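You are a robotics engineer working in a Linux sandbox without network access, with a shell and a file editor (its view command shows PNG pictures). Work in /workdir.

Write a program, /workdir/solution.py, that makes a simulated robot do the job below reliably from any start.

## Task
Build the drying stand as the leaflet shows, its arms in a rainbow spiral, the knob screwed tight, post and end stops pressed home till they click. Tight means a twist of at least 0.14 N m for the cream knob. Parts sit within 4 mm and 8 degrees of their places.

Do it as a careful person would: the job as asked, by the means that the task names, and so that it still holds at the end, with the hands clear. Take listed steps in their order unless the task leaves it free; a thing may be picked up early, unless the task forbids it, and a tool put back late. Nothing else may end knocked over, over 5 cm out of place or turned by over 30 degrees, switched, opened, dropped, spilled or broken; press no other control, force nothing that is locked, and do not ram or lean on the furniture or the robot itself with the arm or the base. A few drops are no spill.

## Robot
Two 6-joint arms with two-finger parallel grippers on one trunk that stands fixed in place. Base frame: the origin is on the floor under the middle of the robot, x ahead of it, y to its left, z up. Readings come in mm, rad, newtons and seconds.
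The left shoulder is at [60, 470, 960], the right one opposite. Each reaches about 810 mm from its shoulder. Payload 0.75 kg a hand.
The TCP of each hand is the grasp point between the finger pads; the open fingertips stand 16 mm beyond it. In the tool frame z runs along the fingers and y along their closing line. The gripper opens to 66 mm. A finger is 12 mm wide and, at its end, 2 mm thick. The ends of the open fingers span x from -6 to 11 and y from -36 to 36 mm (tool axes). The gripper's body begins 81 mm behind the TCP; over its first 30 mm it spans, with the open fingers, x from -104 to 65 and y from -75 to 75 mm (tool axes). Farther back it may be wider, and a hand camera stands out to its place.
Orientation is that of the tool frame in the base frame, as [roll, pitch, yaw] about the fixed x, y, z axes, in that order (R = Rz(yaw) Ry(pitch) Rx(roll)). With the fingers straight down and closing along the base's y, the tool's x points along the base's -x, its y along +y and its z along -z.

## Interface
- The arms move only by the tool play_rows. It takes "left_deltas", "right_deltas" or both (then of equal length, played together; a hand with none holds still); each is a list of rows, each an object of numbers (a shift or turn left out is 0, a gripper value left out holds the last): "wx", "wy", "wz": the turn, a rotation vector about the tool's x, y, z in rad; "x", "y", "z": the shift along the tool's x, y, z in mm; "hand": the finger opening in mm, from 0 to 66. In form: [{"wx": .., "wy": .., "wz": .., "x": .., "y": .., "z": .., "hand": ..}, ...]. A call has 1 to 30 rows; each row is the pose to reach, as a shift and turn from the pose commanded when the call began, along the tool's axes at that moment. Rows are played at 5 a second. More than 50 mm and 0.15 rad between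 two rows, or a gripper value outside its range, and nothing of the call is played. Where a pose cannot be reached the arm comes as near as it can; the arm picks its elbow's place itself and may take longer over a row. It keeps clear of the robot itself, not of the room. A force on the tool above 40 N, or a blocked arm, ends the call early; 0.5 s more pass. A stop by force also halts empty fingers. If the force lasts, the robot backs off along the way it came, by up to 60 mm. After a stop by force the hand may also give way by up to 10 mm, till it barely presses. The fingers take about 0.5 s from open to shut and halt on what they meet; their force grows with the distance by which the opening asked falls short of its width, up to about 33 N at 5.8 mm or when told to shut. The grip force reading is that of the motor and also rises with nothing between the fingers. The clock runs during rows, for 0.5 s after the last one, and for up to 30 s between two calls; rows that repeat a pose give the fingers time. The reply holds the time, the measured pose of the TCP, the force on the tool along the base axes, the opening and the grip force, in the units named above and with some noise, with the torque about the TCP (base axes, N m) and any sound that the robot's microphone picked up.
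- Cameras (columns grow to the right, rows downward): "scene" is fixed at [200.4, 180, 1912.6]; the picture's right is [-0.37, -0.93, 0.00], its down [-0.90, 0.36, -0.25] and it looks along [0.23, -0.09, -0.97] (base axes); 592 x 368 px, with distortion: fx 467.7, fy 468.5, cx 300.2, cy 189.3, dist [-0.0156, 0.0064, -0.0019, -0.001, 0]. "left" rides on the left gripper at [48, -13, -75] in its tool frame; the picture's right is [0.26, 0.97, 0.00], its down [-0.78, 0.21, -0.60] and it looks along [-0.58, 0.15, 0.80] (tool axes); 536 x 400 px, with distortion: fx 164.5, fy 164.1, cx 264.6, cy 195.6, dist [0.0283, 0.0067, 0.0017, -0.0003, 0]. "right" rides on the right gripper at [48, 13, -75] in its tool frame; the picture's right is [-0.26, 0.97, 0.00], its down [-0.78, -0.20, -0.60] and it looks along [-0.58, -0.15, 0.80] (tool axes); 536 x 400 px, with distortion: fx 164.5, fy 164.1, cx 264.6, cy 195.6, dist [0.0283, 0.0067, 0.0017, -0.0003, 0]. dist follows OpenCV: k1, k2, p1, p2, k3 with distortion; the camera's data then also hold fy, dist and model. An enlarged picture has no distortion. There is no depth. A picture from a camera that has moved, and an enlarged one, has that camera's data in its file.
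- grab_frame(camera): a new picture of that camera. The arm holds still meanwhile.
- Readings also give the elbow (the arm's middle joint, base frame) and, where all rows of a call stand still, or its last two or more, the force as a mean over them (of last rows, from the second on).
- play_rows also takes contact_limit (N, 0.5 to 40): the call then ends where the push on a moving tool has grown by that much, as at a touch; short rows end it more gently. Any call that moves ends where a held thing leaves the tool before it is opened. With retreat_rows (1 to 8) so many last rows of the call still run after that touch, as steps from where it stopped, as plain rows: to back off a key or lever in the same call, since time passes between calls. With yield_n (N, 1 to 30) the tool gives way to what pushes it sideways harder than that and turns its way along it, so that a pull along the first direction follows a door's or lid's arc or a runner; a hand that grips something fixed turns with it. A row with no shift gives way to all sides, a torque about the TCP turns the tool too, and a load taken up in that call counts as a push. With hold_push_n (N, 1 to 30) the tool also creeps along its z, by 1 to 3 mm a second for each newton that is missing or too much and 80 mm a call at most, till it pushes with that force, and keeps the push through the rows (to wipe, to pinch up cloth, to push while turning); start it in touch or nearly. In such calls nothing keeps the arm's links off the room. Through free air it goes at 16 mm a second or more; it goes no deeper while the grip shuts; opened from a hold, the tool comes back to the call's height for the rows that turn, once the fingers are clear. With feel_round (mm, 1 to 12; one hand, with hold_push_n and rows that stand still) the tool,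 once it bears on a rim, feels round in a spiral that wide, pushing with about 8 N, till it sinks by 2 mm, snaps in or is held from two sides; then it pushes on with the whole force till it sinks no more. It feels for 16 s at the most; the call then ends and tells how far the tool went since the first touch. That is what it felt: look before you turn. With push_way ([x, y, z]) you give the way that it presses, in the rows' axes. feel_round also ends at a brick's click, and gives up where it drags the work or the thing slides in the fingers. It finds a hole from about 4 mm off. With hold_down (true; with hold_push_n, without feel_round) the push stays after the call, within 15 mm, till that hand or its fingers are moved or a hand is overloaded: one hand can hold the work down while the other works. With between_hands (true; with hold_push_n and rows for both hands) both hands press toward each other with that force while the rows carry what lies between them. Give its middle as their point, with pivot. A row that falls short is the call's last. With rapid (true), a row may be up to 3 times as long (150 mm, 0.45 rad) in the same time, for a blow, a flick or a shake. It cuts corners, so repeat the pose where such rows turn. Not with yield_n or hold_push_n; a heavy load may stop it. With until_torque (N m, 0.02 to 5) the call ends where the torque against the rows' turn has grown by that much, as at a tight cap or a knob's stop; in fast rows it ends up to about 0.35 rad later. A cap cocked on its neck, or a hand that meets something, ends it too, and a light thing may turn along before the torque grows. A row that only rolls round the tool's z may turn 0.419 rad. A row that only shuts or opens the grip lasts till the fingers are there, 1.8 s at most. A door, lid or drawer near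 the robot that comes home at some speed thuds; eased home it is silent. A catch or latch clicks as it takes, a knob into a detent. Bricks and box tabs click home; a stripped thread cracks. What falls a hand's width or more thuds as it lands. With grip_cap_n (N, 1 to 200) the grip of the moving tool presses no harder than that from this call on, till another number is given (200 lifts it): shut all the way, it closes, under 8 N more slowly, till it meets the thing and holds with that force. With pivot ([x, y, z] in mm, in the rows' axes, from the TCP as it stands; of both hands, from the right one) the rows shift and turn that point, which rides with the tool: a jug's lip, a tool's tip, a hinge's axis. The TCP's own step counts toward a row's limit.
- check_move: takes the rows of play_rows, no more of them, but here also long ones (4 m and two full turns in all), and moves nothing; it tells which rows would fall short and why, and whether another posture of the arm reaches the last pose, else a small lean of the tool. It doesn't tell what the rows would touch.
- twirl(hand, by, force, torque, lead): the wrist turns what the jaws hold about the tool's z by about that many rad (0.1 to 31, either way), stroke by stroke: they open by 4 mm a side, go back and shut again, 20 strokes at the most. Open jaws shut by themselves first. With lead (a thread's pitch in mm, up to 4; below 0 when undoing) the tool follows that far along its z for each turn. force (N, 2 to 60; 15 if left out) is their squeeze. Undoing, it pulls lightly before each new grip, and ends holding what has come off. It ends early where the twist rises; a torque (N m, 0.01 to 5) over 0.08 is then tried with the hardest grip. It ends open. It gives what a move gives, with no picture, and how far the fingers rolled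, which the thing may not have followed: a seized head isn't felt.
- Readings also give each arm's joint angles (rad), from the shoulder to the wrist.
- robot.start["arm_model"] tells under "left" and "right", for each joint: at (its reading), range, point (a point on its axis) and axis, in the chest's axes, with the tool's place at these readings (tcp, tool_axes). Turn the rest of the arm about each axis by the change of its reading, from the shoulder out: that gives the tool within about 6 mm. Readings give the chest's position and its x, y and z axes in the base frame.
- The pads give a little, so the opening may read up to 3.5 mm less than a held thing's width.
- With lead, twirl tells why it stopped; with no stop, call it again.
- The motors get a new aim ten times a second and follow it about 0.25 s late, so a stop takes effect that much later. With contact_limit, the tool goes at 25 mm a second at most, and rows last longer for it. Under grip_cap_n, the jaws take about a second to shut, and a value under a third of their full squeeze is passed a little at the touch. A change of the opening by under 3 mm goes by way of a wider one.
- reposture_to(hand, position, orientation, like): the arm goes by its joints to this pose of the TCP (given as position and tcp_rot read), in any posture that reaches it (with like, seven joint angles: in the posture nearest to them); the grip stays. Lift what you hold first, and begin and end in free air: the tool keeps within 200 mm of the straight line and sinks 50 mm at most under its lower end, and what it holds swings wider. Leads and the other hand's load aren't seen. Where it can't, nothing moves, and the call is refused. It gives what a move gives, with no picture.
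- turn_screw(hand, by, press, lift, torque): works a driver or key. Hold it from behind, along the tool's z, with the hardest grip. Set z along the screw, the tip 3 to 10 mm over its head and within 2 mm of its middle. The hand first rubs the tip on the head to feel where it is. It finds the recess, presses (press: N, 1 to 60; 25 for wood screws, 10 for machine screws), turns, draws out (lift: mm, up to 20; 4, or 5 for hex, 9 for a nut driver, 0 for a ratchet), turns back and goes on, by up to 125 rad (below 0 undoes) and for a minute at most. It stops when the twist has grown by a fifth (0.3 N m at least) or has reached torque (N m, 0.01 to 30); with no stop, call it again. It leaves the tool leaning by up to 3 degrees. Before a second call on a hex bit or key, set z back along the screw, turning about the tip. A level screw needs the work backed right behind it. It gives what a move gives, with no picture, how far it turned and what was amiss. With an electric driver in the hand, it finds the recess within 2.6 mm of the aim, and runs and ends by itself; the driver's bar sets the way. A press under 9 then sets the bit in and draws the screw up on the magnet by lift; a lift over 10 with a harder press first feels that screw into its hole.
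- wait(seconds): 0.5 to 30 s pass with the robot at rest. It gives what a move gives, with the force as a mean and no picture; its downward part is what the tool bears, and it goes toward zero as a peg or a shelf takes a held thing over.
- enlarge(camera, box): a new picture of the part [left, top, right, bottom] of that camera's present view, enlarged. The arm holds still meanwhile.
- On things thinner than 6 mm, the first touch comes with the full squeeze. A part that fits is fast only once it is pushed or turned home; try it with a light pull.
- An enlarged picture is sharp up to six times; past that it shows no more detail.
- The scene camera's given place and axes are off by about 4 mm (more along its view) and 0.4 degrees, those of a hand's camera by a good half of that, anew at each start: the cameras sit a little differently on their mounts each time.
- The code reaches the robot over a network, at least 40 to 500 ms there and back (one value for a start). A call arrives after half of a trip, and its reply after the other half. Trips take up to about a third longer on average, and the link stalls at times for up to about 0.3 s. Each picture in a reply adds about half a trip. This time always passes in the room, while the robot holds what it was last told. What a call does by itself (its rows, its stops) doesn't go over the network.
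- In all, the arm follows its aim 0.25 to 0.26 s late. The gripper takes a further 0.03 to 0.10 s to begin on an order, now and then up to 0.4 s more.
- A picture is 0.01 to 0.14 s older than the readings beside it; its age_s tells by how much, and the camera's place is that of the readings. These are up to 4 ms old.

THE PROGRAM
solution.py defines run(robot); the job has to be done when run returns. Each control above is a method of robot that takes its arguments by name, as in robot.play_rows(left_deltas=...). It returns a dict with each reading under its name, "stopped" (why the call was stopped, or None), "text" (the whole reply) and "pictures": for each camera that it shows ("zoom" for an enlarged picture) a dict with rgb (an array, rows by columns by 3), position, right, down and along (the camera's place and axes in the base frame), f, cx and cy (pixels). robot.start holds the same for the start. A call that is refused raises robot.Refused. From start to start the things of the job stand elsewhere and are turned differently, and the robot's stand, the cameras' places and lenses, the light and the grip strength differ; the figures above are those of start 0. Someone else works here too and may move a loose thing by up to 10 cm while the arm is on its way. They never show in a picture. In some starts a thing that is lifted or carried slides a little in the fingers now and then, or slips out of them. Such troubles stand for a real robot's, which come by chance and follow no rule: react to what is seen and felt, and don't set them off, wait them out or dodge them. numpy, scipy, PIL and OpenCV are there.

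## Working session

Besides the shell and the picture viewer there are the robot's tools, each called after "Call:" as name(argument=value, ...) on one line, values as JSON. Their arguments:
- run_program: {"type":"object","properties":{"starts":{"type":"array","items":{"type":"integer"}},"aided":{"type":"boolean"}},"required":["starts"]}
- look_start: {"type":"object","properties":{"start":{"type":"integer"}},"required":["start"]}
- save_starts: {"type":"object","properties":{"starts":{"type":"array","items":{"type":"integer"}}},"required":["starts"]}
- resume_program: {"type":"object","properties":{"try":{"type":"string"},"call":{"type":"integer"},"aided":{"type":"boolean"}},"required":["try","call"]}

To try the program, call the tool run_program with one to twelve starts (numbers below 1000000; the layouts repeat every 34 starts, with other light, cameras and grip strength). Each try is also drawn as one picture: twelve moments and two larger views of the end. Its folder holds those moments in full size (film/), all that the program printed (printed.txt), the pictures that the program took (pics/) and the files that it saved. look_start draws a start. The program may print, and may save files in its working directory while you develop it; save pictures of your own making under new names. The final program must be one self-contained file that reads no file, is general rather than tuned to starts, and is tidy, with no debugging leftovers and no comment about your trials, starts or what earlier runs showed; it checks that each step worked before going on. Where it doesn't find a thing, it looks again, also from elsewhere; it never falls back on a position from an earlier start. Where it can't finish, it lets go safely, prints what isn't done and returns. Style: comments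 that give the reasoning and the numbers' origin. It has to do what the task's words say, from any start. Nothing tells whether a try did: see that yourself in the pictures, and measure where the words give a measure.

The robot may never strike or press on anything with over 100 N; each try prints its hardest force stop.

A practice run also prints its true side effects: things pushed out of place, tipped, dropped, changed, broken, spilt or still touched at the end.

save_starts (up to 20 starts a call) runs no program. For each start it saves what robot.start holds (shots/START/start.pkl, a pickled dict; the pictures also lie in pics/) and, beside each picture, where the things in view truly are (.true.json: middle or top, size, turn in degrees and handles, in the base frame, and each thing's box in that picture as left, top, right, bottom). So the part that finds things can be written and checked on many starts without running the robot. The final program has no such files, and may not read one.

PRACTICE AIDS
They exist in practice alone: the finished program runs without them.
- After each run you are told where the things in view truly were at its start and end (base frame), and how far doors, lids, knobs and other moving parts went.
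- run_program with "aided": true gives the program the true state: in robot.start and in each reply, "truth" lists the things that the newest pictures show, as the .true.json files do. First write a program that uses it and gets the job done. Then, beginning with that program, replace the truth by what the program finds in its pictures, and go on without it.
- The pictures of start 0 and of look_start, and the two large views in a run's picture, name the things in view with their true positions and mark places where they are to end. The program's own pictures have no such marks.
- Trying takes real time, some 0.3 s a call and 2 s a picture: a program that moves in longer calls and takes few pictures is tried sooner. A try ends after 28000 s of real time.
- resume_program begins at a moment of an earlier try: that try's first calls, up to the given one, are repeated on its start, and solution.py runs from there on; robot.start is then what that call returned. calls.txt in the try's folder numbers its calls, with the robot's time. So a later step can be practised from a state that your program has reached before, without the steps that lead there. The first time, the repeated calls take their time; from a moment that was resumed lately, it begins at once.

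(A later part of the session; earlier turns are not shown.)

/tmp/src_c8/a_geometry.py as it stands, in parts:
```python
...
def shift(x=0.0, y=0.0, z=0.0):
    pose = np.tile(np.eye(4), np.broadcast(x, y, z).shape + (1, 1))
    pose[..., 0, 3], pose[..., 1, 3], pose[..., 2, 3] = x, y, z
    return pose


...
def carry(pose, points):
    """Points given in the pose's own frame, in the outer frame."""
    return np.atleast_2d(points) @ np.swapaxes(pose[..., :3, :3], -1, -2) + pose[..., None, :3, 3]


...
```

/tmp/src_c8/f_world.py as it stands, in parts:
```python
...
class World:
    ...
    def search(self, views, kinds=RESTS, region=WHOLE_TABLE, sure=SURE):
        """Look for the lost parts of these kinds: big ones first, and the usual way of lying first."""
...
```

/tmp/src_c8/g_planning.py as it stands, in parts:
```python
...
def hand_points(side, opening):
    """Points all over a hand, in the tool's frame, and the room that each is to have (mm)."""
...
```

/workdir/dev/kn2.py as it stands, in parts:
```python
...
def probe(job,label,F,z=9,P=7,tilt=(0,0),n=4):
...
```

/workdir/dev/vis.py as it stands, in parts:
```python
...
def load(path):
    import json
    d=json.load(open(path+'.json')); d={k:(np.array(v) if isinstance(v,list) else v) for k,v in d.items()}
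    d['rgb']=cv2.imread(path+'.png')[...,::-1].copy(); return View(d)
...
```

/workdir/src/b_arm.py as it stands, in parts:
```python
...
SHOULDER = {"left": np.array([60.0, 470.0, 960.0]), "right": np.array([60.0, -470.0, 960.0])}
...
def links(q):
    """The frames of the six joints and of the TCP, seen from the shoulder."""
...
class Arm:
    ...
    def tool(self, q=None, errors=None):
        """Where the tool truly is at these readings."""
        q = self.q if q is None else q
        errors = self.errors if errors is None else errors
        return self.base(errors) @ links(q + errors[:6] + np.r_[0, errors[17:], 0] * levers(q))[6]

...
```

```bash
cd /workdir; cat src/f_world.py; cat dev/harness.py; cat src/devlog.py
```

```text
from e_finding import *

# ------------------------------------------------------ what lies where
FLAT, FLIPPED, LYING = np.eye(4), turn(0, np.pi), turn(1, np.pi / 2)
# The ways a thing may lie: its pose over the floor, the height of its clearest outline from
# above, and the headings to try (degrees: step and range). The first way is the usual one.
RESTS = {
    "foot": [(FLAT, 10, 1, 1)],
    "dish": [(FLAT, 20, 1, 1), (shift(z=18) @ FLIPPED, 14, 1, 1)],
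    "arm": [(FLAT, 14, 3, 360), (shift(z=19) @ FLIPPED, 20, 3, 360), (shift(z=13) @ turn(0, np.pi / 2), 20, 3, 360)],
    "cradle": [(FLAT, 3, 1.5, 180)],
    "post": [(shift(z=7) @ LYING, 14, 2, 360)],
    "sleeve": [(FLAT, 60, 1, 1), (shift(z=13) @ LYING, 14, 6, 180)],
    "knob": [(FLAT, 20, 1, 1), (shift(z=16.5) @ LYING, 14, 10, 360)],
    "collar": [(FLAT, 10, 1, 1)],
    "stop": [(FLAT, 20, 1, 1), (shift(z=9.5) @ LYING, 10, 10, 360)],
}
IN_CRADLE = shift(-100.3, 0, 18.6) @ LYING
STOPS = [f"{colour} arm's stop" for colour in HUES]
SURE = 0.55  # share of a part's outline that must lie on edges for it to be found
SEEN = 0.4  # and for it to count as being where it was expected; anything else gives about 0.2


class Part:
    def __init__(self, name, kind):
        self.name, self.kind = name, kind
        self.pose, self.state = None, "lost"  # or "loose", "held", "fitted"

    @property
    def shape(self):
        return SHAPES[self.kind]

    @property
    def middle(self):
        return carry(self.pose, self.shape.middle)[0]


def refine(views, things, frame, spread, search=None, others=(), rounds=6):
    """Fit one motion to all the things (shape, pose); spread and search are along the frame's axes.
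    Returns the motion, and the share of the outlines on edges in all pictures and in the last."""
    cameras = inv(np.array([view.pose() for view in views]))[:, None]
    shapes, poses = zip(*things, *others)
    poses, moving = np.array(poses), np.arange(len(poses))[:, None, None] < len(things)
    back = np.linalg.inv(frame)  # in full, or rounding errors would grow from fit to fit

    def motion(x):
        return frame @ twist(x) @ back

    x, hits, counts = fit(views, shapes, lambda x: cameras @ np.where(moving, motion(x) @ poses, poses),
                          np.array(spread, float), search, rounds, wanted=len(things))
    return motion(x), hits.sum() / max(counts.sum(), 25), hits[-1].sum() / max(counts[-1].sum(), 25)


def best_of(views, things, motions, frame, spread, search, others=()):
    """Refine the things' pose after each of these motions, till one fits well. Earlier ones are likelier."""
    best = FLAT, -1, -1
    for start in motions:
        motion, share, last = refine(views, [(shape, start @ pose) for shape, pose in things], start @ frame,
                                     spread, search, others)
        if share > best[1] + 0.06:
            best = motion @ start, share, last
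        if best[1] > 0.6:
            break
    return best


def spiral(step, rings):
    """Level shifts on a grid, the smallest first."""
    steps = sorted(itertools.product(range(-rings, rings + 1), repeat=2), key=np.linalg.norm)
    return shift(*np.transpose(steps) * step)


def best_views(views, point, count=8):
    """The pictures that show this place largest and from above."""
    def worth(view):
        camera = view.pose()
        near = carry(inv(camera), point)[0]
        pixel = view.pixels(near)
        if near[2] < 20 or not view.within(pixel, 10) or not view.open_area[int(pixel[1]), int(pixel[0])]:
            return 0
        return view.focal[0] * (camera[2, 3] - point[2]) / np.dot(near, near)
    return sorted([v for v in views if worth(v) > 0], key=worth)[-count:]


class World:
    """The mat and the parts, as last seen."""

    def __init__(self):
        kinds = {**{kind: kind for kind in RESTS if kind not in ("arm", "stop")},
                 **dict.fromkeys(HUES, "arm"), **dict.fromkeys(STOPS, "stop")}
        self.parts = {name: Part(name, kind) for name, kind in kinds.items()}
        self.mat, self.scenery = None, Scenery()

    def inside_mat(self, x, y):
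        """How far a place is within the mat's edge; below zero outside."""
        back = inv(self.mat)
        return np.minimum(*[MAT_SIZE[k] / 2 - np.abs(back[k, 0] * x + back[k, 1] * y + back[k, 3]) for k in (0, 1)])

    def floor(self, x, y):
        if self.mat is None:
            return MAT_TOP + 0 * x
        return np.where(self.inside_mat(x, y) > 0, MAT_TOP, TABLE_TOP)

    def others(self, *parts, around=None):
        """Shape and pose of all things but these that lie or stand somewhere known."""
        return [(p.shape, p.pose) for p in self.parts.values() if p not in parts and p.state in ("loose", "fitted")
                and (around is None or np.linalg.norm(p.middle - around) < 120 + p.shape.radius)]

    def taken(self, shape, pose):
        """Would a thing there share room with a part that is known already?"""
        inwards = shape.middle - shape.edges[::3, :3]
        points = carry(pose, shape.edges[::3, :3] + 5 * inwards / np.linalg.norm(inwards, axis=1)[:, None])
        return any(np.mean(other.distance(carry(inv(place), points)) < 0) > 0.15
                   for other, place in self.others(around=carry(pose, shape.middle)[0]))

    def guesses(self, kind, views, top, maps, ways):
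        """Rough poses for a part of this kind, the likeliest first."""
        cradle = self.parts["cradle"]
        if kind == "post" and cradle.state == "loose":
            yield from (cradle.pose @ turn(2, way) @ IN_CRADLE for way in (0, np.pi))
        for rest, height, step, span in RESTS[kind][ways]:
            if height not in maps:
                maps[height] = top.edges(views, height)
            for score, pose in top.matches(maps[height], SHAPES[kind], rest, height, np.arange(0, span, step) * DEG):
                if score > 0.15:
                    yield shift(z=self.floor(*carry(pose, SHAPES[kind].middle)[0, :2])) @ pose

    def checked(self, shape, pose, views):
        """Fit a guess to the pictures, flat as guessed and then free to lean. Returns share and pose."""
        middle = carry(pose, shape.middle)[0]
        near, others = best_views(views, middle), self.others(around=middle)
        if not near:
            return 0, pose
        best, tip = (0, pose), 4 / shape.radius
        # Before the mat is known the arms' errors are too, so that heights and tilts mean little.
        for leaning in (True,) if self.mat is None else (False, True):
            motion, share, _ = refine(near, [(shape, pose)], shift(*middle),
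                                      [5, 5, 4, 2 * tip, 2 * tip, 0.1] if leaning else [5, 5, 1.5, 1e-3, 1e-3, 0.1],
                                      [2, 2, 2, tip, tip, 0.02] if leaning else [2, 2, 1, 0, 0, 0.02], others, 5)
            if self.mat is None or share > best[0] + 0.04 and abs(carry(motion, middle)[0, 2] - middle[2]) < 5 + 3 * leaning:
                best = share, motion @ pose
            if best[0] > 0.7 or self.mat is None or abs(self.inside_mat(*middle[:2])) > shape.radius + 3:
                break  # only across the mat's edge may a part lean
        near = best_views(views, carry(best[1], POST_LENGTH * UP)[0], 4)
        if shape is SHAPES["post"] and near:  # its two ends differ by the stud alone
            stud = refine(near, [(SHAPES["stud"], best[1])], best[1] @ shift(z=POST_LENGTH), [1, 1, 1, 1e-3, 1e-3, 1e-3])[1]
            note("stud", best[0], stud)  # dev
            return best[0] + 0.3 * (stud - 0.5), best[1]
        return best

    def search(self, views, kinds=RESTS, region=WHOLE_TABLE, sure=SURE):
        """Look for the lost parts of these kinds: big ones first, and the usual way of lying first."""
        top, maps = TopView(region, self.floor), {}
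        for ways, kind in itertools.product((slice(0, 1), slice(1, None)), kinds):
            shape, lost = SHAPES[kind], [p for p in self.parts.values() if p.kind == kind and p.state == "lost"]
            found = []
            for pose in self.guesses(kind, views, top, maps, ways) if lost else ():
                if not self.taken(shape, pose):
                    found.append(self.checked(shape, pose, views))
                good = sum(f[0] > sure for f in found) >= len(lost)
                if (len(found) >= 2 * len(lost) + (3 if good else 14)
                        or sum(f[0] > 0.7 for f in found) >= len(lost) + (kind == "post")):
                    break
            for share, pose in sorted(found, key=lambda f: -f[0]):
                if share > sure and lost and not self.taken(shape, pose):
                    part = self.parts[colour_of(views, pose)] if kind == "arm" else lost[0]
                    if part in lost:
                        lost.remove(part)
                        self.found(part, pose)
                        note("found", part.name, share, pose[:3, 3], lean(pose) / DEG)  # dev
                elif share > 0.42: note("rejected", kind, share, pose[:3, 3])  # dev

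    def found(self, part, pose):
        if part.kind == "sleeve" and lean(pose) > 45 * DEG and pose[0, 2] > 0:
            pose = pose @ shift(z=60) @ FLIPPED  # either end will do as its top; the nearer is easier
        part.pose, part.state = pose, "loose"
        if self.mat is not None:
            place = carry(inv(self.mat), part.middle)[0]
            self.scenery.gaps += [place + 20 * UP] * int(self.scenery.distance(place) < 30)

    def find_mat(self, views):
        top = TopView(WHOLE_TABLE)
        headings = np.arange(-12, 12.1, 0.5) * DEG
        mat = shift(z=MAT_TOP) @ top.matches(top.edges(views, 0), SHAPES["mat"], FLAT, 0, headings)[0][1]
        self.mat = refine(views, [(SHAPES["mat"], mat)], mat, [8, 8, 0.01, 1e-5, 1e-5, 0.02],
                          [3, 3, 0, 0, 0, 0.005])[0] @ mat

    def calibrate(self, arms, views, slack):
        """Fit the arms' errors to the parts that lie flat, well within the mat or well off it."""
        flat = [p for p in self.parts.values() if p.state == "loose" and lean(p.pose) < 6 * DEG
                and np.ptp(self.floor(*carry(p.pose, p.shape.edges[:, :3])[:, :2].T)) == 0]
        if len(flat) < 4:
            raise Trouble("too few parts are in sight")
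        poses = [shift(*p.pose[:2, 3], self.floor(*p.middle[:2])) @ turn(2, heading(p.pose)) for p in flat]
        for part, pose in zip(flat, align_finely(arms, views, [p.shape for p in flat], poses, slack)):
            part.pose = pose

    def take_stock(self, arms, views):
        """From the first pictures: the arms' errors, by the big parts, and then all that lies there."""
        align_roughly(arms, views)
        self.search(views, ["foot", "dish", "arm"], sure=0.3)
        self.calibrate(arms, views, 2.0)
        self.calibrate(arms, views, 0.7)
        self.find_mat(views)
        for part in self.parts.values():
            part.state = "lost"
        self.search(views)
        self.calibrate(arms, views, 0.4)


def colour_of(views, pose):
    """The colour of the arm that lies there, from the hues along its bar."""
    points = carry(pose, [(x, 0, 8) for x in range(20, 105, 5)])
    colours = []
    for view in best_views(views, carry(pose, SHAPES["arm"].middle)[0]):
        pixels = view.pixels(carry(inv(view.pose()), points))
        columns, rows = pixels[view.within(pixels)].round().astype(int).T
        colours.append(view.rgb[rows, columns][view.open_area[rows, columns] > 0])
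    hue, saturation, _ = hue_and_depth(np.concatenate(colours)[None])
    mean = np.angle(np.sum(saturation * np.exp(1j * hue * DEG)), deg=True)
    return min(HUES, key=lambda name: abs(wrap(mean - HUES[name], 360)))
import os,sys,pickle,glob,time,traceback,re
os.environ.setdefault('OMP_NUM_THREADS','1')
import devlog
from devlog import note
from j_stand import *
from tools import draw
class Spy:
    def __init__(s,r): s.r=r; s.start=r.start; s.Refused=r.Refused; s.last=r.start; s.truth=None; s.full=False
    def __getattr__(s,n):
        f=getattr(s.r,n)
        def g(**k):
            devlog.CALLS[0]+=1
            if time.time()-T0[0]>LIMIT[0]: raise KeyboardInterrupt('dev time limit')
            try: rep=f(**k)
            except s.r.Refused as e: note('REFUSED',n,e); raise
            if 'clock' in rep: s.last=rep
            if rep.get('truth'): s.truth=rep['truth']
            t=rep.get('text','')
            extra=[l for l in t.split('\n') if re.search('sound|heard|click|thud|crack|microphone',l,re.I)]
            if s.full: note('TEXT',t)
            elif rep.get('stopped') or extra: note('REPLY',(rep.get('stopped') or '').split(';')[0],*extra)
            return rep
        return g
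def attach(job,r):
    job.robot=r
    for h in job.hands: h.robot=r
def checkpoint(job,label):
    r=job.robot; rep=r.wait(seconds=.5); attach(job,None)
    key=np.r_[rep['clock'],rep['right_position'],rep['left_position']]
    name=f"/workdir/dev/ck/{os.path.basename(os.getcwd())}_{devlog.CALLS[0]}"
    np.save(name+'.npy',key); pickle.dump((job,devlog.CALLS[0]),open(name+'.pkl','wb')); attach(job,r)
    note('CHECKPOINT',label,'clock',rep['clock'],'real',round(time.time()-T0[0]))
T0=[0]; LIMIT=[3000]
def picture(view,items,label):
    os.makedirs('ov',exist_ok=True)
    cv2.imwrite(f'ov/{devlog.CALLS[0]:04d}.jpg',draw(view,items,mask=False,text=f'{devlog.CALLS[0]} {label}'),[cv2.IMWRITE_JPEG_QUALITY,92])
    pickle.dump((view.arm.side,view.arm.errors,view.arm.mount,{k:v for k,v in view.__dict__.items() if k in('size','focal','centre','distortion','q')},view.arm.opening,cv2.imencode('.png',view.rgb)[1],[([k for k,v in SHAPES.items() if v is s][0],p) for s,p in items]),open(f'ov/{devlog.CALLS[0]:04d}.pkl','wb'))
def save(label,views):
    pickle.dump([(v.arm.side,v.arm.errors,v.arm.mount,{k:x for k,x in v.__dict__.items() if k in('size','focal','centre','distortion','q')},v.arm.opening,cv2.imencode('.png',v.rgb)[1],[]) for v in views],open(f'{label}_{devlog.CALLS[0]}.pkl','wb'))
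def run(robot):
    T0[0]=time.time(); devlog.OUT[0]=open('log.txt','w'); devlog.CALLS[0]=0
    note.picture,note.save,note.checkpoint=picture,save,checkpoint
    r=Spy(robot)
    try:
        if robot.start['clock']>0:
            s=robot.start; key=np.r_[s['clock'],s['right_position'],s['left_position']]
            n=os.getcwd().split('_')[-1]; import script
            f=max((f for f in glob.glob(f'/workdir/dev/ck/{script.FROM}_{n}_*.npy') if np.load(f)[0]<key[0]+.6),key=lambda f:np.load(f)[0])
            job,devlog.CALLS[0]=pickle.load(open(f[:-3]+'pkl','rb')); attach(job,r); job.__class__=Builder
            note('RESUMED',f,np.abs(np.load(f)-key).sum())
        else: job=Builder(r)
        import script; script.script(job)
    except BaseException as e:
        note(traceback.format_exc()); print('EXC',repr(e)[:200])
    note('END real',round(time.time()-T0[0]),'clock',r.last['clock'])
import numpy as np,time,sys
OUT=[sys.stdout]; CALLS=[0]
def fmt(a):
    if isinstance(a,(float,np.floating)): return f'{a:.2f}'
    if isinstance(a,np.ndarray): return '['+' '.join(f'{v:.1f}' for v in a.ravel())+']'
    return str(a)
def note(*a):
    print(f'{CALLS[0]:4d}',*map(fmt,a),file=OUT[0],flush=True)
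note.picture=lambda *a:None
note.save=lambda *a:None
note.checkpoint=lambda *a:None
```

```bash
cd /workdir; cat dev/script.py; python3 - <<'E'
import pickle,re,numpy as np,sys
sys.path[:0]=['/workdir/dev','/workdir/src']
from b_arm import *
P=pickle.load(open('runs/066_start6/probe.pkl','rb'))
print(len(P))
for y,z,b,t,q,txt in P:
    m=re.findall(r'row (\d+): ([^;]*);',txt)
    rows=re.search(r'fall short: (row \d+)',txt)
    if m and 'body' in txt:
        k=int(m[0][0])-1
        fr=links(q[k]); tool=shift(*SHOULDER['right'])@fr[6]
        print(y,z,b,t,len(q),m[0],np.round(tool[:3,3]),'wrist',np.round(SHOULDER['right']+fr[3][:3,3]))
    else: print(y,z,b,t,len(q),'--',m[:1], np.round((shift(*SHOULDER['right'])@links(q[-1])[6])[:3,3]) if len(q) else None)
E
```

```text
from harness import *
FROM='058'
def script(job):
    R=job.right; r=job.robot; out=[]
    for y in (-178,-330,-470,-620):
      R.reposture(R.solve(shift(420,y,900)@pointing(0,0)))
      for z in (745,800):
        for b in range(0,360,45):
          for t in (0,25,-25):
            if z==800 and (t or y!=-178): continue
            poses=shift(np.arange(400,160,-10.),y,z)@pointing(b*DEG,t*DEG)
            q=R.solve(poses); ok=np.isfinite(q).all(1)
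            if ok.sum()<2: continue
            try: rep=r.check_move(right_deltas=R.rows(q[ok]))
            except Exception as e: note('EXC',e); continue
            out.append((y,z,b,t,q[ok],rep['text']))
    pickle.dump(out,open('probe.pkl','wb')); pickle.dump({k:v for k,v in r.start.items() if k!='pictures'},open('start.pkl','wb'))
87
-178 745 0 0 24 ('17', "the arm would meet the robot's body") [ 240. -178.  745.] wrist [ 240. -178.  945.]
-178 745 0 25 24 ('15', "the arm would meet the robot's body") [ 260. -178.  745.] wrist [ 176. -178.  926.]
-178 745 0 -25 24 ('22', "the arm would meet the robot's body") [ 190. -178.  745.] wrist [ 274. -178.  926.]
-178 745 45 0 24 ('18', "the arm would meet the robot's body") [ 230. -178.  745.] wrist [ 230. -178.  945.]
-178 745 45 -25 24 ('19', "the arm would meet the robot's body") [ 220. -178.  745.] wrist [ 280. -118.  926.]
-178 745 90 0 24 ('16', "the arm would meet the robot's body") [ 250. -178.  745.] wrist [ 250. -178.  945.]
-178 745 90 25 17 ('16', "the arm would meet the robot's body") [ 250. -178.  745.] wrist [ 250. -262.  926.]
-178 745 90 -25 24 ('16', "the arm would meet the robot's body") [ 250. -178.  745.] wrist [250. -94. 926.]
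-178 745 135 0 24 ('17', "the arm would meet the robot's body") [ 240. -178.  745.] wrist [ 240. -178.  945.]
-178 745 135 25 24 ('20', "the arm would meet the robot's body") [ 210. -178.  745.] wrist [ 270. -238.  926.]
-178 745 135 -25 24 ('12', "the arm would meet the robot's body") [ 290. -178.  745.] wrist [ 230. -118.  926.]
-178 745 225 0 6 -- [('1', 'joint 6 at its end (1 is at the shoulder)')] [ 170. -178.  745.]
-178 745 270 0 24 ('16', "the arm would meet the robot's body") [ 250. -178.  745.] wrist [ 250. -178.  945.]
-178 745 270 25 19 ('16', "the arm would meet the robot's body") [ 250. -178.  745.] wrist [250. -94. 926.]
-178 745 270 -25 17 ('16', "the arm would meet the robot's body") [ 250. -178.  745.] wrist [ 250. -262.  926.]
-178 745 315 0 24 ('18', "the arm would meet the robot's body") [ 230. -178.  745.] wrist [ 230. -178.  945.]
-178 745 315 25 24 ('15', "the arm would meet the robot's body") [ 260. -178.  745.] wrist [ 200. -118.  926.]
-178 745 315 -25 24 ('19', "the arm would meet the robot's body") [ 220. -178.  745.] wrist [ 280. -238.  926.]
-178 800 0 0 24 ('22', "the arm would meet the robot's body") [ 190. -178.  800.] wrist [ 190. -178. 1000.]
-178 800 45 0 24 ('19', "the arm would meet the robot's body") [ 220. -178.  800.] wrist [ 220. -178. 1000.]
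-178 800 90 0 24 ('18', "the arm would meet the robot's body") [ 230. -178.  800.] wrist [ 230. -178. 1000.]
-178 800 135 0 24 ('19', "the arm would meet the robot's body") [ 220. -178.  800.] wrist [ 220. -178. 1000.]
-178 800 225 0 6 -- [('1', 'joint 6 at its end (1 is at the shoulder)')] [ 170. -178.  800.]
-178 800 270 0 24 ('18', "the arm would meet the robot's body") [ 230. -178.  800.] wrist [ 230. -178. 1000.]
-178 800 315 0 24 ('19', "the arm would meet the robot's body") [ 220. -178.  800.] wrist [ 220. -178. 1000.]
-330 745 0 0 17 ('17', "the arm would meet the robot's body") [ 240. -330.  745.] wrist [ 240. -330.  945.]
-330 745 0 25 6 -- [] [ 280. -330.  745.]
-330 745 0 -25 24 ('22', "the arm would meet the robot's body") [ 190. -330.  745.] wrist [ 274. -330.  926.]
-330 745 45 0 17 -- [] [ 240. -330.  745.]
-330 745 45 -25 24 ('19', "the arm would meet the robot's body") [ 220. -330.  745.] wrist [ 280. -270.  926.]
-330 745 90 0 17 ('16', "the arm would meet the robot's body") [ 250. -330.  745.] wrist [ 250. -330.  945.]
-330 745 90 25 17 ('16', "the arm would meet the robot's body") [ 250. -330.  745.] wrist [ 250. -414.  926.]
-330 745 90 -25 24 ('16', "the arm would meet the robot's body") [ 250. -330.  745.] wrist [ 250. -246.  926.]
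-330 745 135 0 17 ('17', "the arm would meet the robot's body") [ 240. -330.  745.] wrist [ 240. -330.  945.]
-330 745 135 25 23 ('20', "the arm would meet the robot's body") [ 210. -330.  745.] wrist [ 270. -390.  926.]
-330 745 135 -25 24 ('12', "the arm would meet the robot's body") [ 290. -330.  745.] wrist [ 230. -270.  926.]
-330 745 180 -25 17 ('2', "the arm would meet the robot's body") [ 320. -330.  745.] wrist [ 236. -330.  926.]
-330 745 225 0 10 -- [] [ 310. -330.  745.]
-330 745 225 -25 6 ('3', "the arm would meet the robot's body") [ 290. -330.  745.] wrist [ 230. -390.  926.]
-330 745 270 0 17 ('16', "the arm would meet the robot's body") [ 250. -330.  745.] wrist [ 250. -330.  945.]
-330 745 270 25 20 ('16', "the arm would meet the robot's body") [ 250. -330.  745.] wrist [ 250. -246.  926.]
-330 745 270 -25 22 ('16', "the arm would meet the robot's body") [ 250. -330.  745.] wrist [ 250. -414.  926.]
-330 745 315 0 17 -- [] [ 240. -330.  745.]
-330 745 315 25 24 ('15', "the arm would meet the robot's body") [ 260. -330.  745.] wrist [ 200. -270.  926.]
-330 745 315 -25 24 ('19', "the arm would meet the robot's body") [ 220. -330.  745.] wrist [ 280. -390.  926.]
-470 745 0 0 12 -- [] [ 290. -470.  745.]
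-470 745 0 -25 24 ('22', "the arm would meet the robot's body") [ 190. -470.  745.] wrist [ 274. -470.  926.]
-470 745 45 0 12 -- [] [ 290. -470.  745.]
-470 745 45 25 11 -- [] [ 300. -470.  745.]
-470 745 45 -25 24 ('19', "the arm would meet the robot's body") [ 220. -470.  745.] wrist [ 280. -410.  926.]
-470 745 90 0 12 -- [] [ 290. -470.  745.]
-470 745 90 25 17 ('16', "the arm would meet the robot's body") [ 250. -470.  745.] wrist [ 250. -554.  926.]
-470 745 90 -25 24 ('16', "the arm would meet the robot's body") [ 250. -470.  745.] wrist [ 250. -386.  926.]
-470 745 135 0 12 -- [] [ 290. -470.  745.]
-470 745 135 25 14 -- [] [ 270. -470.  745.]
-470 745 135 -25 17 ('12', "the arm would meet the robot's body") [ 290. -470.  745.] wrist [ 230. -410.  926.]
-470 745 225 0 12 -- [] [ 290. -470.  745.]
-470 745 225 25 14 -- [] [ 270. -470.  745.]
-470 745 225 -25 17 ('12', "the arm would meet the robot's body") [ 290. -470.  745.] wrist [ 230. -530.  926.]
-470 745 270 0 12 -- [] [ 290. -470.  745.]
-470 745 270 25 17 ('16', "the arm would meet the robot's body") [ 250. -470.  745.] wrist [ 250. -386.  926.]
-470 745 270 -25 24 ('16', "the arm would meet the robot's body") [ 250. -470.  745.] wrist [ 250. -554.  926.]
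-470 745 315 0 12 -- [] [ 290. -470.  745.]
-470 745 315 25 11 -- [] [ 300. -470.  745.]
-470 745 315 -25 24 ('19', "the arm would meet the robot's body") [ 220. -470.  745.] wrist [ 280. -530.  926.]
-620 745 0 0 18 ('18', "the arm would meet the robot's body") [ 230. -620.  745.] wrist [ 230. -620.  945.]
-620 745 0 25 7 -- [] [ 270. -620.  745.]
-620 745 0 -25 24 ('22', "the arm would meet the robot's body") [ 190. -620.  745.] wrist [ 274. -620.  926.]
-620 745 45 0 18 ('18', "the arm would meet the robot's body") [ 230. -620.  745.] wrist [ 230. -620.  945.]
-620 745 45 25 24 ('15', "the arm would meet the robot's body") [ 260. -620.  745.] wrist [ 200. -680.  926.]
-620 745 45 -25 24 ('19', "the arm would meet the robot's body") [ 220. -620.  745.] wrist [ 280. -560.  926.]
-620 745 90 0 18 ('17', "the arm would meet the robot's body") [ 240. -620.  745.] wrist [ 240. -620.  945.]
-620 745 90 25 20 -- [] [ 210. -620.  745.]
-620 745 90 -25 23 ('16', "the arm would meet the robot's body") [ 250. -620.  745.] wrist [ 250. -536.  926.]
-620 745 135 0 9 -- [] [ 320. -620.  745.]
-620 745 135 -25 4 ('2', "the arm would meet the robot's body") [ 290. -620.  745.] wrist [ 230. -560.  926.]
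-620 745 180 0 18 -- [('1', 'joint 6 at its end (1 is at the shoulder)')] [ 230. -620.  745.]
-620 745 180 25 14 -- [('1', 'joint 6 at its end (1 is at the shoulder)')] [ 180. -620.  745.]
-620 745 180 -25 17 -- [('1', 'joint 6 at its end (1 is at the shoulder)')] [ 170. -620.  745.]
-620 745 225 0 18 ('17', "the arm would meet the robot's body") [ 240. -620.  745.] wrist [ 240. -620.  945.]
-620 745 225 25 23 ('20', "the arm would meet the robot's body") [ 210. -620.  745.] wrist [ 270. -560.  926.]
-620 745 225 -25 24 ('15', "the arm would meet the robot's body") [ 260. -620.  745.] wrist [ 200. -680.  926.]
-620 745 270 0 18 ('17', "the arm would meet the robot's body") [ 240. -620.  745.] wrist [ 240. -620.  945.]
-620 745 270 25 17 ('16', "the arm would meet the robot's body") [ 250. -620.  745.] wrist [ 250. -536.  926.]
-620 745 270 -25 24 -- [] [ 170. -620.  745.]
-620 745 315 0 18 -- [] [ 230. -620.  745.]
-620 745 315 -25 24 ('23', "the arm would meet the robot's body") [ 180. -620.  745.] wrist [ 240. -680.  926.]
```

```bash
cd /workdir; grep -n "class Scenery" -A40 src/c_shapes.py; grep -n "class Shape" -A62 src/c_shapes.py
```

```text
196:class Scenery(Shape):
197-    """Room round the mat that other things may take up, in the mat's frame. Low things lie 20 mm
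198-    or more behind it, a tray stands left of it, and the leaflet leans back by over 20 degrees."""
199-
200-    def __init__(self):
201-        super().__init__()
202-        self.block(100, 50, (300, -420), (300, 480)).block(100, 60, (-50, 575), (150, 575))
203-        for rise in range(50, 330, 55):
204-            self.block(100, rise + 55, *[(310 + 0.36 * rise, y) for y in (-130, 190)])
205-        self.gaps = []  # places in that room where parts were found: there the fingers may go
206-
207-    def distance(self, points):
208-        return np.max([super().distance(points), *(90 - np.linalg.norm(points - gap, axis=-1) for gap in self.gaps)], axis=0)
6:class Shape:
7-    """What a thing looks like: its sharp edges, its round sides, and solids that hide what is behind."""
8-
9-    def __init__(self):
10-        self.edges = np.zeros((0, 13))  # point, tangent, the normals of both faces, hollow or not
11-        self.sides, self.solids, self.blocks = [], [], []
12-
13-    def block(self, radius, top, a=(0, 0), b=None):
14-        """Room that the thing takes up: an upright cylinder, drawn out from a to b."""
15-        self.blocks.append((np.array(a, float), np.array(a if b is None else b, float), radius, top))
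16-        return self
17-
18-    def distance(self, points):
19-        """How far points in the shape's own frame are from its blocks; below zero inside."""
20-        gaps = []
21-        for a, b, radius, top in self.blocks:
22-            along = np.clip((points[..., :2] - a) @ (b - a) / ((b - a) @ (b - a) + 1e-9), 0, 1)
23-            aside = np.linalg.norm(points[..., :2] - a - along[..., None] * (b - a), axis=-1) - radius
24-            above = np.abs(points[..., 2] - top / 2) - top / 2
25-            gaps.append(np.where((aside > 0) & (above > 0), np.hypot(aside, above), np.maximum(aside, above)))
26-        return np.min(gaps, axis=0)
27-
28-    def add_edge(self, points, tangent, normal_a, normal_b, hollow=False):
29-        columns = [np.broadcast_to(v, points.shape) for v in (points, tangent, normal_a, normal_b)]
30-        self.edges = np.r_[self.edges, np.c_[(*columns, np.full(len(points), float(hollow)))]]
31-
32-    def line(self, a, b, normal_a=UP, normal_b=UP, step=1.2):
33-        a, b = np.array(a, float), np.array(b, float)
34-        length = np.linalg.norm(b - a)
35-        count = int(np.clip(length / step, 2, 40))  # few on long edges, so that the ends count too
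36-        self.add_edge(a + np.outer((np.arange(count) + 0.5) / count, b - a), (b - a) / length,
37-                      normal_a, normal_b)
38-        return self
39-
40-    def solid(self, corners, inset=0.15):
41-        """A convex solid, a little inside the true one so that it doesn't hide its own edges."""
42-        planes = np.unique(ConvexHull(corners).equations.round(4), axis=0)
43-        self.solids.append((planes[:, :3], planes[:, 3] + inset, np.array(corners, float)))
44-        return self
45-
46-    def turned(self, profile, x=0.0, hexagon=False, smooth=(), solid=True):
47-        """A round body or a hexagon with a flat facing x. The profile (radius, height) runs
48-        outwards, up and inwards; its ends only give normals, and smooth names corners with no edge."""
49-        profile = np.array(profile, float)
50-        runs = np.diff(profile, axis=0)
51-        normals = np.c_[runs[:, 1], -runs[:, 0]] / np.linalg.norm(runs, axis=1)[:, None]
52-        middle = np.array([x, 0.0, 0.0])
53-
54-        def swept(pair, angle):
55-            return np.stack(np.broadcast_arrays(pair[0] * np.cos(angle), pair[0] * np.sin(angle), pair[1]), -1)
56-
57-        flats = np.arange(6) * 60 * DEG
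58-        corners = profile / [np.cos(30 * DEG), 1]
59-        for i in set(range(1, len(profile) - 1)) - set(smooth):
60-            if hexagon:
61-                for a in flats:
62-                    self.line(swept(corners[i], a - 30 * DEG), swept(corners[i], a + 30 * DEG),
63-                              swept(normals[i - 1], a), swept(normals[i], a))
64-            else:
65-                a = np.linspace(0, 2 * np.pi, int(np.clip(7 * profile[i, 0], 24, 160)), endpoint=False)
66-                hollow = runs[i - 1, 0] * runs[i, 1] < runs[i - 1, 1] * runs[i, 0]
67-                self.add_edge(middle + swept(profile[i], a), swept((1, 0), a + np.pi / 2),
68-                              swept(normals[i - 1], a), swept(normals[i], a), hollow)
```

```bash
cd /workdir; python3 - <<'E'
import pickle,re,numpy as np,sys
sys.path[:0]=['/workdir/dev','/workdir/src']
from g_planning import *
P=pickle.load(open('runs/066_start6/probe.pkl','rb'))
pts,needs=hand_points('right',66)
D=[]
for y,z,b,t,q,txt in P:
    m=[int(a) for a,b_ in re.findall(r'row (\d+): ([^;]*);',txt) if 'body' in b_]
    if 'joint 6' in txt: continue
    p=carry(shift(*SHOULDER['right'])@links(q)[6],pts)
    D.append((y,z,b,t,p,m[0]-1 if m else None))
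def dist(p,X,Z):
    a,b=p[...,0]-X,p[...,2]-Z
    return np.where((a>0)&(b>0),np.hypot(a,b),np.maximum(a,b)).min(-1)
best=[]
for X in range(130,200,5):
  for Z in range(800,900,5):
    bad=np.array([dist(p[k],X,Z) for y,z,b,t,p,k in D if k is not None])
    ok=np.array([dist(p[:k],X,Z).min() for y,z,b,t,p,k in D if k!=0])
    best.append((bad.max()-ok.min(),X,Z,bad.max(),bad.min(),ok.min(),bad.std()))
for r in sorted(best,key=lambda r:r[-1])[:8]: print(np.round(r,1))
X,Z=sorted(best,key=lambda r:r[-1])[0][1:3]
for y,z,b,t,p,k in D:
    if y in(-178,-620): print(y,z,b,t,k,None if k is None else dist(p[k],X,Z).round(1),dist(p[:k],X,Z).min().round(1) if k!=0 else None)
E
```

```text
[ 62.2 185.  825.   -5.  -45.6 -67.2   6.4]
[ 62.2 190.  830.  -10.  -50.6 -72.2   6.4]
[ 62.2 195.  835.  -15.  -55.6 -77.2   6.4]
[ 62.2 180.  820.   -0.  -40.6 -62.2   6.4]
[ 62.4 175.  815.    5.2 -35.6 -57.2   6.4]
[ 62.2 180.  825.   -2.  -40.7 -64.2   6.5]
[ 62.2 185.  830.   -7.  -45.7 -69.2   6.5]
[ 62.2 190.  835.  -12.  -50.7 -74.2   6.5]
-178 745 0 0 16 -6.0 3.0
-178 745 0 25 14 -19.2 -11.8
-178 745 0 -25 21 -9.7 0.3
-178 745 45 0 17 -16.1 -10.0
-178 745 45 -25 18 -9.7 -4.4
-178 745 90 0 15 -10.0 0.0
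-178 745 90 25 15 -10.0 0.0
-178 745 90 -25 15 -10.0 0.0
-178 745 135 0 16 -10.0 -2.2
-178 745 135 25 19 -20.2 -10.2
-178 745 135 -25 11 -13.6 -5.7
-178 745 270 0 15 -10.0 0.0
-178 745 270 25 15 -10.0 0.0
-178 745 270 -25 15 -10.0 0.0
-178 745 315 0 17 -16.1 -10.0
-178 745 315 25 14 -18.0 -9.5
-178 745 315 -25 18 -9.7 -4.4
-178 800 0 0 21 -8.5 -0.1
-178 800 45 0 18 -8.5 -2.6
-178 800 90 0 17 -5.0 2.4
-178 800 135 0 18 -10.3 -3.1
-178 800 270 0 17 -5.0 2.4
-178 800 315 0 18 -8.5 -2.6
-620 745 0 0 17 -6.0 -6.0
-620 745 0 25 None None -11.8
-620 745 0 -25 21 -9.7 0.3
-620 745 45 0 17 -16.1 -10.0
-620 745 45 25 14 -18.0 -9.5
-620 745 45 -25 18 -9.7 -4.4
-620 745 90 0 16 -10.0 -10.0
-620 745 90 25 None None -33.5
-620 745 90 -25 15 -10.0 -0.0
-620 745 135 0 None None 44.5
-620 745 135 -25 1 -13.6 -5.7
-620 745 225 0 16 -10.0 -2.2
-620 745 225 25 19 -20.2 -10.2
-620 745 225 -25 14 -35.6 -29.0
-620 745 270 0 16 -10.0 -10.0
-620 745 270 25 15 -10.0 -0.0
-620 745 270 -25 None None -67.2
-620 745 315 0 None None -16.1
-620 745 315 -25 22 -45.6 -35.7
```

```bash
cd /workdir; ls runs/058_start6 | head -20; sed -n 1,6p runs/058_start6/calls.txt | cut -c1-300; grep -n -i "short\|body" runs/058_start*/calls.txt | cut -c1-300 | head; grep -n "TROUBLE" runs/058_start*/log.txt | cut -c1-150
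```

```text
calls.txt
film
film.png
log.txt
ov
pics
printed.txt
search_309.pkl
solution.py
survey_65.pkl
1 2.4 s reposture_to
2 4.0 s reposture_to
3 5.7 s play_rows
4 5.9 s grab_frame
5 6.2 s enlarge
6 6.5 s enlarge
runs/058_start0/log.txt:675: 605 TROUBLE the collar doesn't go in
runs/058_start1/log.txt:243: 252 TROUBLE the dish is not where it was
runs/058_start1/log.txt:814: 793 TROUBLE the red arm's stop is not where it was
runs/058_start10/log.txt:42:  69 TROUBLE the collar is not where it was
runs/058_start10/log.txt:556: 503 TROUBLE the blue sits too high
runs/058_start2/log.txt:353: 322 TROUBLE the orange is not where it was
runs/058_start2/log.txt:617: 543 TROUBLE the collar is not where it was
runs/058_start2/log.txt:660: 584 TROUBLE the knob is not where it was
runs/058_start2/log.txt:671: 599 TROUBLE the knob is not where it was
runs/058_start2/log.txt:685: 616 TROUBLE the knob is not where it was
runs/058_start2/log.txt:874: 833 TROUBLE the knob is not where it was
runs/058_start2/log.txt:922: 894 TROUBLE the yellow arm's stop is not where it was
runs/058_start2/log.txt:1014: 980 TROUBLE the green arm's stop is not where it was
runs/058_start3/log.txt:261: 258 TROUBLE a pose is out of reach
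runs/058_start3/log.txt:277: 270 TROUBLE the sleeve slipped from the fingers
runs/058_start3/log.txt:551: 501 TROUBLE the green sits too high
runs/058_start3/log.txt:595: 535 TROUBLE the purple is not where it was
runs/058_start3/log.txt:707: 634 TROUBLE no place is in reach for the knob
runs/058_start3/log.txt:917: 915 TROUBLE the seat of the red arm's stop is not where it was
runs/058_start3/log.txt:932: 929 TROUBLE the seat of the red arm's stop is not where it was
runs/058_start3/log.txt:947: 943 TROUBLE the seat of the red arm's stop is not where it was
runs/058_start3/log.txt:1010: 998 TROUBLE the orange arm's stop doesn't go in
runs/058_start3/log.txt:1113:1086 TROUBLE the green arm's stop is not where it was
runs/058_start5/log.txt:268: 259 TROUBLE the sleeve is not where it was
runs/058_start5/log.txt:368: 341 TROUBLE no place is in reach for the orange
runs/058_start5/log.txt:369: 341 TROUBLE no place is in reach for the orange
runs/058_start5/log.txt:370: 341 TROUBLE no place is in reach for the orange
runs/058_start5/log.txt:371: 341 TROUBLE no place is in reach for the orange
runs/058_start5/log.txt:372: 341 TROUBLE no place is in reach for the orange
runs/058_start5/log.txt:373: 341 TROUBLE no place is in reach for the orange
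runs/058_start5/log.txt:374: 341 TROUBLE no place is in reach for the orange
runs/058_start5/log.txt:375: 341 TROUBLE no place is in reach for the orange
runs/058_start5/log.txt:376: 341 TROUBLE no place is in reach for the orange
runs/058_start5/log.txt:377: 341 TROUBLE no place is in reach for the orange
runs/058_start5/log.txt:378: 341 TROUBLE no place is in reach for the orange
runs/058_start5/log.txt:379: 341 TROUBLE no place is in reach for the orange
runs/058_start6/log.txt:318: 298 TROUBLE the red is not where it was
runs/058_start6/log.txt:471: 422 TROUBLE the yellow sticks on its way down
runs/058_start6/log.txt:592: 523 TROUBLE the blue doesn't go in
runs/058_start6/log.txt:610: 537 TROUBLE the blue doesn't go in
runs/058_start6/log.txt:635: 555 TROUBLE the right hand was stopped: stopped in row 7 (right hand): the force on the tool changed by as much as was as
runs/058_start6/log.txt:668: 576 TROUBLE the blue sticks on its way down
runs/058_start6/log.txt:694: 597 TROUBLE the blue sticks on its way down
runs/058_start6/log.txt:709: 608 TROUBLE the blue doesn't go in
runs/058_start6/log.txt:717: 616 TROUBLE the blue is not where it was
```

```bash
cd /workdir; grep -v "   move\|settle" runs/058_start2/log.txt | awk '$1>=572 && $1<=640' | cut -c1-150; for s in "1 793" "2 894" "2 980" "3 1086" "10 69" "2 543" "3 535"; do set -- $s; echo == $s; grep -v "   move\|settle" runs/058_start$1/log.txt | awk -v n=$2 '$1>=n-8 && $1<=n+16' | cut -c1-130 | head -9; done
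```

```text
 572    enter [-0.1 0.5 3.7] [-0.1 -0.6 -0.5] [1.5 0.3 1.5]
 573    enter [-0.4 0.4 -0.1] [0.1 -0.7 -0.0] [-1.9 0.2 0.1]
 574    enter [0.3 0.2 -1.5] [-0.1 -0.8 -0.0] [-2.6 0.9 1.0]
 575    enter [0.3 0.2 -3.8] [-0.0 -0.2 -0.0] [0.8 0.8 0.8]
 576    lower [-0.4 -0.0 1.8] [0.1 0.2 0.5] [6.7 -0.4 0.6]
 580   look_at collar 0.85 0.85 [0.3 -0.1 1.4] [-0.8 4.7 -2.9]
 580   seated [-0.1 -0.2 1.4 0.4 4.7 -2.9]
 580 STEP knob
 580 fetch knob 0.00 None
 582   look_at knob 0.84 0.84 [0.5 -0.1 -1.3] [-0.1 0.0 0.2]
 584   look_at knob 0.44 0.27 [-0.8 0.1 2.9] [0.0 -0.2 12.1]
 584 TROUBLE the knob is not where it was
 595 found knob 0.80 [552.2 -275.8 736.4] 0.02
 595 fetch knob 0.00 None
 597   look_at knob 0.83 0.83 [0.1 0.4 -2.0] [-0.0 0.0 -0.9]
 599   look_at knob 0.33 0.30 [-1.0 -0.2 3.2] [0.3 -0.9 17.9]
 599 TROUBLE the knob is not where it was
 610 found knob 0.78 [552.1 -275.8 736.4] 0.02
 610 fetch knob 0.00 None
 612   look_at knob 0.82 0.82 [0.3 0.5 -2.4] [0.0 0.0 7.1]
 614   look_at knob 0.70 0.76 [-0.2 -0.1 1.1] [0.3 0.1 4.6]
 616   look_at knob 0.54 0.35 [-0.4 -0.1 1.1] [-0.2 -0.2 -3.9]
 616 TROUBLE the knob is not where it was
 627 found knob 0.77 [552.1 -275.7 736.4] 0.05
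 627 fetch knob 0.00 None
 629   look_at knob 0.83 0.83 [0.1 0.4 -2.0] [0.1 0.1 0.1]
 631   look_at knob 0.58 0.50 [-0.6 -0.2 2.4] [-0.3 -0.3 13.3]
 636   look_at knob 0.65 0.73 [0.8 0.1 -1.8] [0.4 0.3 0.1]
 637   closed 30.80
 639   hold knob 0.78 [-0.1 -0.6 0.0 0.0 0.0 0.0] 30.80
 640 CHECKPOINT knob held clock 1161.50 real 1087
 640   lookout [25.0 0.0 12.0]
 640   lookout [-0.0 -40.0 19.0]
== 1 793
 787 found foot 0.79 [427.4 -585.4 727.9] 0.03
 787 stand 0.57 [-1.3 -0.3 -0.0] 0.19
 787 fetch red arm's stop 0.09 None
 789   look_at red arm's stop 0.91 0.91 [0.6 0.1 -1.0] [0.1 -0.2 -3.2]
 791   look_at red arm's stop 0.84 0.82 [-0.3 -0.0 0.7] [0.1 -0.1 -16.1]
 793   look_at red arm's stop 0.68 0.40 [0.1 0.0 -0.2] [0.2 0.1 9.9]
 793 TROUBLE the red arm's stop is not where it was
 803 found red arm's stop 0.80 [585.0 -257.6 735.3] 0.01
 803 fetch red arm's stop 0.42 None
== 2 894
 887   look_at yellow arm's stop 0.87 0.88 [0.0 -0.1 0.1] [0.0 -0.1 -8.3]
 894   look_at yellow arm's stop 0.64 0.40 [-1.0 -0.3 2.1] [0.2 -0.3 10.7]
 894 TROUBLE the yellow arm's stop is not where it was
 905 found yellow arm's stop 0.80 [489.8 -151.9 736.2] 0.03
 905 fetch yellow arm's stop 0.01 None
 907   look_at yellow arm's stop 0.89 0.89 [0.4 0.6 -1.2] [0.1 -0.2 0.0]
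 909   look_at yellow arm's stop 0.82 0.81 [-1.1 -0.5 2.0] [0.1 -0.4 -0.7]
== 2 980
 974   look_at green arm's stop 0.86 0.86 [1.6 -0.5 -2.4] [0.4 0.8 -2.3]
 974   seated [1.1 1.1 -0.4 -0.4 0.8 -2.3]
 974 pinch green arm's stop 0.69 45 9 [-46.1 24.9 112.3 70.0 74.9 -43.4]
 976   look_at green arm's stop 0.88 0.88 [-0.3 -0.2 1.3] [0.7 0.6 0.4]
 978   look_at green arm's stop 0.81 0.82 [-0.2 -0.2 0.1] [0.0 -0.2 7.9]
 980   look_at green arm's stop 0.61 0.30 [0.5 0.1 -0.2] [-0.2 -0.0 0.9]
 980 TROUBLE the green arm's stop is not where it was
 987 on stand green arm's stop 0.77 [1.5 -0.6 0.7 0.0 0.0 0.0]
 987 pinch green arm's stop 1.11 60 9 [-45.2 31.2 99.9 59.9 86.7 -41.8]
== 3 1086
1079 STEP green arm's stop
1079 fetch green arm's stop 0.19 None
1081   look_at green arm's stop 0.86 0.86 [1.2 -0.1 -1.4] [0.1 -0.3 0.9]
1083   look_at green arm's stop 0.80 0.82 [-0.3 -0.1 0.6] [0.0 -0.1 -11.1]
1086   look_at green arm's stop 0.63 0.28 [-0.6 -0.2 0.7] [-0.0 -0.3 5.8]
1086 TROUBLE the green arm's stop is not where it was
1097 found green arm's stop 0.77 [606.8 -207.2 734.6] 0.01
1097 fetch green arm's stop 0.92 None
1099   look_at green arm's stop 0.87 0.87 [0.0 0.1 0.3] [0.0 -0.4 0.0]
== 10 69
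  65 mount [-0.5 0.1 -0.0 -2.4 -2.0 -0.9] [0.3 0.4 0.4 1.5 1.3 1.0]
  65 mount [0.4 -0.3 -0.1 0.3 -0.6 -1.8] [0.3 0.3 0.3 1.5 1.1 1.0]
  65 found foot 0.59 [476.2 69.7 729.0] 1.00
  65 found dish 0.80 [479.0 462.8 739.9] 1.45
  65 found red 0.83 [344.1 -124.1 729.7] 1.07
  65 found orange 0.78 [279.8 306.3 734.4] 1.58
  65 found yellow 0.77 [409.0 -124.5 727.0] 1.19
  65 found purple 0.76 [333.4 424.4 737.2] 1.36
  65 found blue 0.71 [279.2 -123.1 728.2] 2.15
== 2 543
 537   look_at purple 0.79 0.79 [0.5 0.1 -3.1] [0.0 5.1 -0.2]
 537   seated [-0.2 0.4 1.1 2.5 4.4 -0.2]
 537 STEP collar
 537 fetch collar 0.09 None
 539   look_at collar 0.84 0.84 [-0.4 0.6 0.3] [-0.5 -0.2 0.6]
 541   look_at collar 0.62 0.52 [0.1 -0.3 0.8] [-4.1 -2.7 -4.8]
 543   look_at collar 0.51 0.38 [-0.5 0.5 2.0] [3.0 2.8 -6.5]
 543 TROUBLE the collar is not where it was
 554 found collar 0.73 [267.1 -598.6 730.8] 0.04
== 3 535
 530   look_at blue 0.77 0.77 [-0.3 0.5 -0.3] [-2.3 -0.8 -0.7]
 530   seated [0.2 0.7 2.0 0.8 2.3 -0.7]
 530 STEP purple
 530 fetch purple None ('left', np.float64(2.2))
 533   look_at purple 0.79 0.79 [0.5 -0.7 -0.0] [0.5 -1.7 0.1]
 535   look_at purple 0.39 0.06 [0.0 0.0 0.0] [-0.1 -0.4 0.0]
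 535 TROUBLE the purple is not where it was
 545 found purple 0.69 [517.7 224.0 735.8] 0.08
 545 fetch purple None ('left', np.float64(2.3))
```

```bash
cd /workdir/dev; export PYTHONPATH=$PYTHONPATH:/workdir/src; cat ov.py; python3 ov.py 058_start2 582,584,599,616,894,980; sed -n 1,161p ../src/d_views.py | grep -n "def fit" -A75
```

```text
# ov.py RUN from to [cols] [scale] : montage of overlays
import sys,glob,cv2,os
from tools import grid,rundir
d=rundir(sys.argv[1]); a=sys.argv[2]
fs=sorted(glob.glob(d+'/ov/*.jpg')); n=lambda f:int(os.path.basename(f)[:4])
if ',' in a: fs=[f for f in fs if n(f) in map(int,a.strip(',').split(','))]; rest=sys.argv[3:]
else: fs=[f for f in fs if int(a)<=n(f)<=int(sys.argv[3])]; rest=sys.argv[4:]
grid([cv2.imread(f) for f in fs],int(rest[0]) if rest else 3,scale=float(rest[1]) if len(rest)>1 else .8); print([n(f) for f in fs])
[582, 584, 599, 616, 894, 980]
106:def fit(views, shapes, model, spread, search=None, rounds=6, wanted=None, start=0.0):
107-    """Find the numbers x for which the shapes' edges lie on those in the pictures.
108-
109-    model(x) gives each shape's pose in each camera; spread is how far x may be from zero, and
110-    search how far the first round looks. Shapes past the first `wanted` only hide others.
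111-    Returns x and, for each view and shape, how many points lie on an edge and how many there are."""
112-    wanted = wanted or len(shapes)
113-    x, prior = np.zeros(len(spread)) + start, np.diag(1.0 / np.square(spread))
114-    search = np.asarray(spread if search is None else search)
115-    for done in range(rounds):
116-        poses = model(x)
117-        if done in (0, rounds // 2):
118-            slopes = np.array([(model(x + e) - poses) / e.sum() for e in np.diag(spread) * 1e-3])
119-            sighted = [(v, i, *view.sighted(shapes[i], poses[v, i], in_the_way(shapes, poses[v], i)))
120-                       for v, view in enumerate(views) for i in range(wanted) if may_show(view, shapes[i], poses[v, i])]
121-            sighted = [s for s in sighted if len(s[2]) >= 4]
122-        if not sighted:
123-            return x, *np.zeros((2, len(views), wanted))
124-        found = []
125-        for v, i, points, tangents in sighted:
126-            near = carry(poses[v, i], points)
127-            pixels = views[v].pixels(near)
128-            moves = (views[v].pixels(near + 0.01 * np.eye(3)[:, None]) - pixels) / 0.01
129-            normals = np.einsum("kpu,pk->pu", moves, tangents @ poses[v, i, :3, :3].T)[:, ::-1] * [-1, 1]
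130-            normals /= np.linalg.norm(normals, axis=1)[:, None] + 1e-9
131-            across = np.einsum("kpu,pu->pk", moves, normals)
132-            rows = (across[:, :, None] * np.c_[points, np.ones(len(points))][:, None]).reshape(-1, 12)
133-            rows = rows @ slopes[:, v, i, :3].reshape(-1, 12).T
134-            # The band in which edges count narrows from round to round, down to 0.7 pixels.
135-            band = 0.7 + np.linalg.norm(rows * search, axis=1) * 0.5 ** done * (done < rounds - 1)
136-            found.append((rows, band, np.full(len(rows), v * wanted + i),
137-                          *views[v].edges_across(pixels, normals, np.minimum(2.5 * band + 1, 60))))
138-        rows, band, owner, offsets, clearness = (np.concatenate(a) for a in zip(*found))
139-        step = np.zeros(len(x))
140-        for narrowing in (1, 0.9, 0.8, 0.7, 0.6, 0.6):
141-            width = np.maximum(band * narrowing, 0.7)
142-            votes = clearness * np.exp(-0.5 * ((offsets - (rows @ step)[:, None]) / width[:, None]) ** 2)
143-            total = votes.sum(1)
144-            weight = total / (total + 0.15) / (0.6 ** 2 + (width - 0.7) ** 2)
145-            information = prior + rows.T @ (rows * weight[:, None])
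146-            step = np.linalg.solve(information,
147-                                   rows.T @ (weight * (votes * offsets).sum(1) / (total + 1e-9)) - prior @ x)
148-        x = x + step
149-    hits = (clearness * np.exp(-0.5 * (offsets - (rows @ step)[:, None]) ** 2)).max(1)
150-    fit.cov = np.linalg.inv(information)  # dev
151-    return x, *(np.bincount(owner, w, len(views) * wanted).reshape(-1, wanted) for w in (hits, None))
152-
153-
154-def may_show(view, shape, pose):
155-    """Is the shape's bounding ball in the picture, and near enough for 2.5 mm a pixel?"""
156-    middle = carry(pose, shape.middle)[0]
157-    if np.linalg.norm(middle) < 1.5 * shape.radius:
158-        return True
159-    margin = 2 * shape.radius * view.focal[0] / max(middle[2], 1)
160-    return (-shape.radius < middle[2] < 2.5 * view.focal[0] + shape.radius
161-            and view.within(view.pixels(middle), -margin))
```

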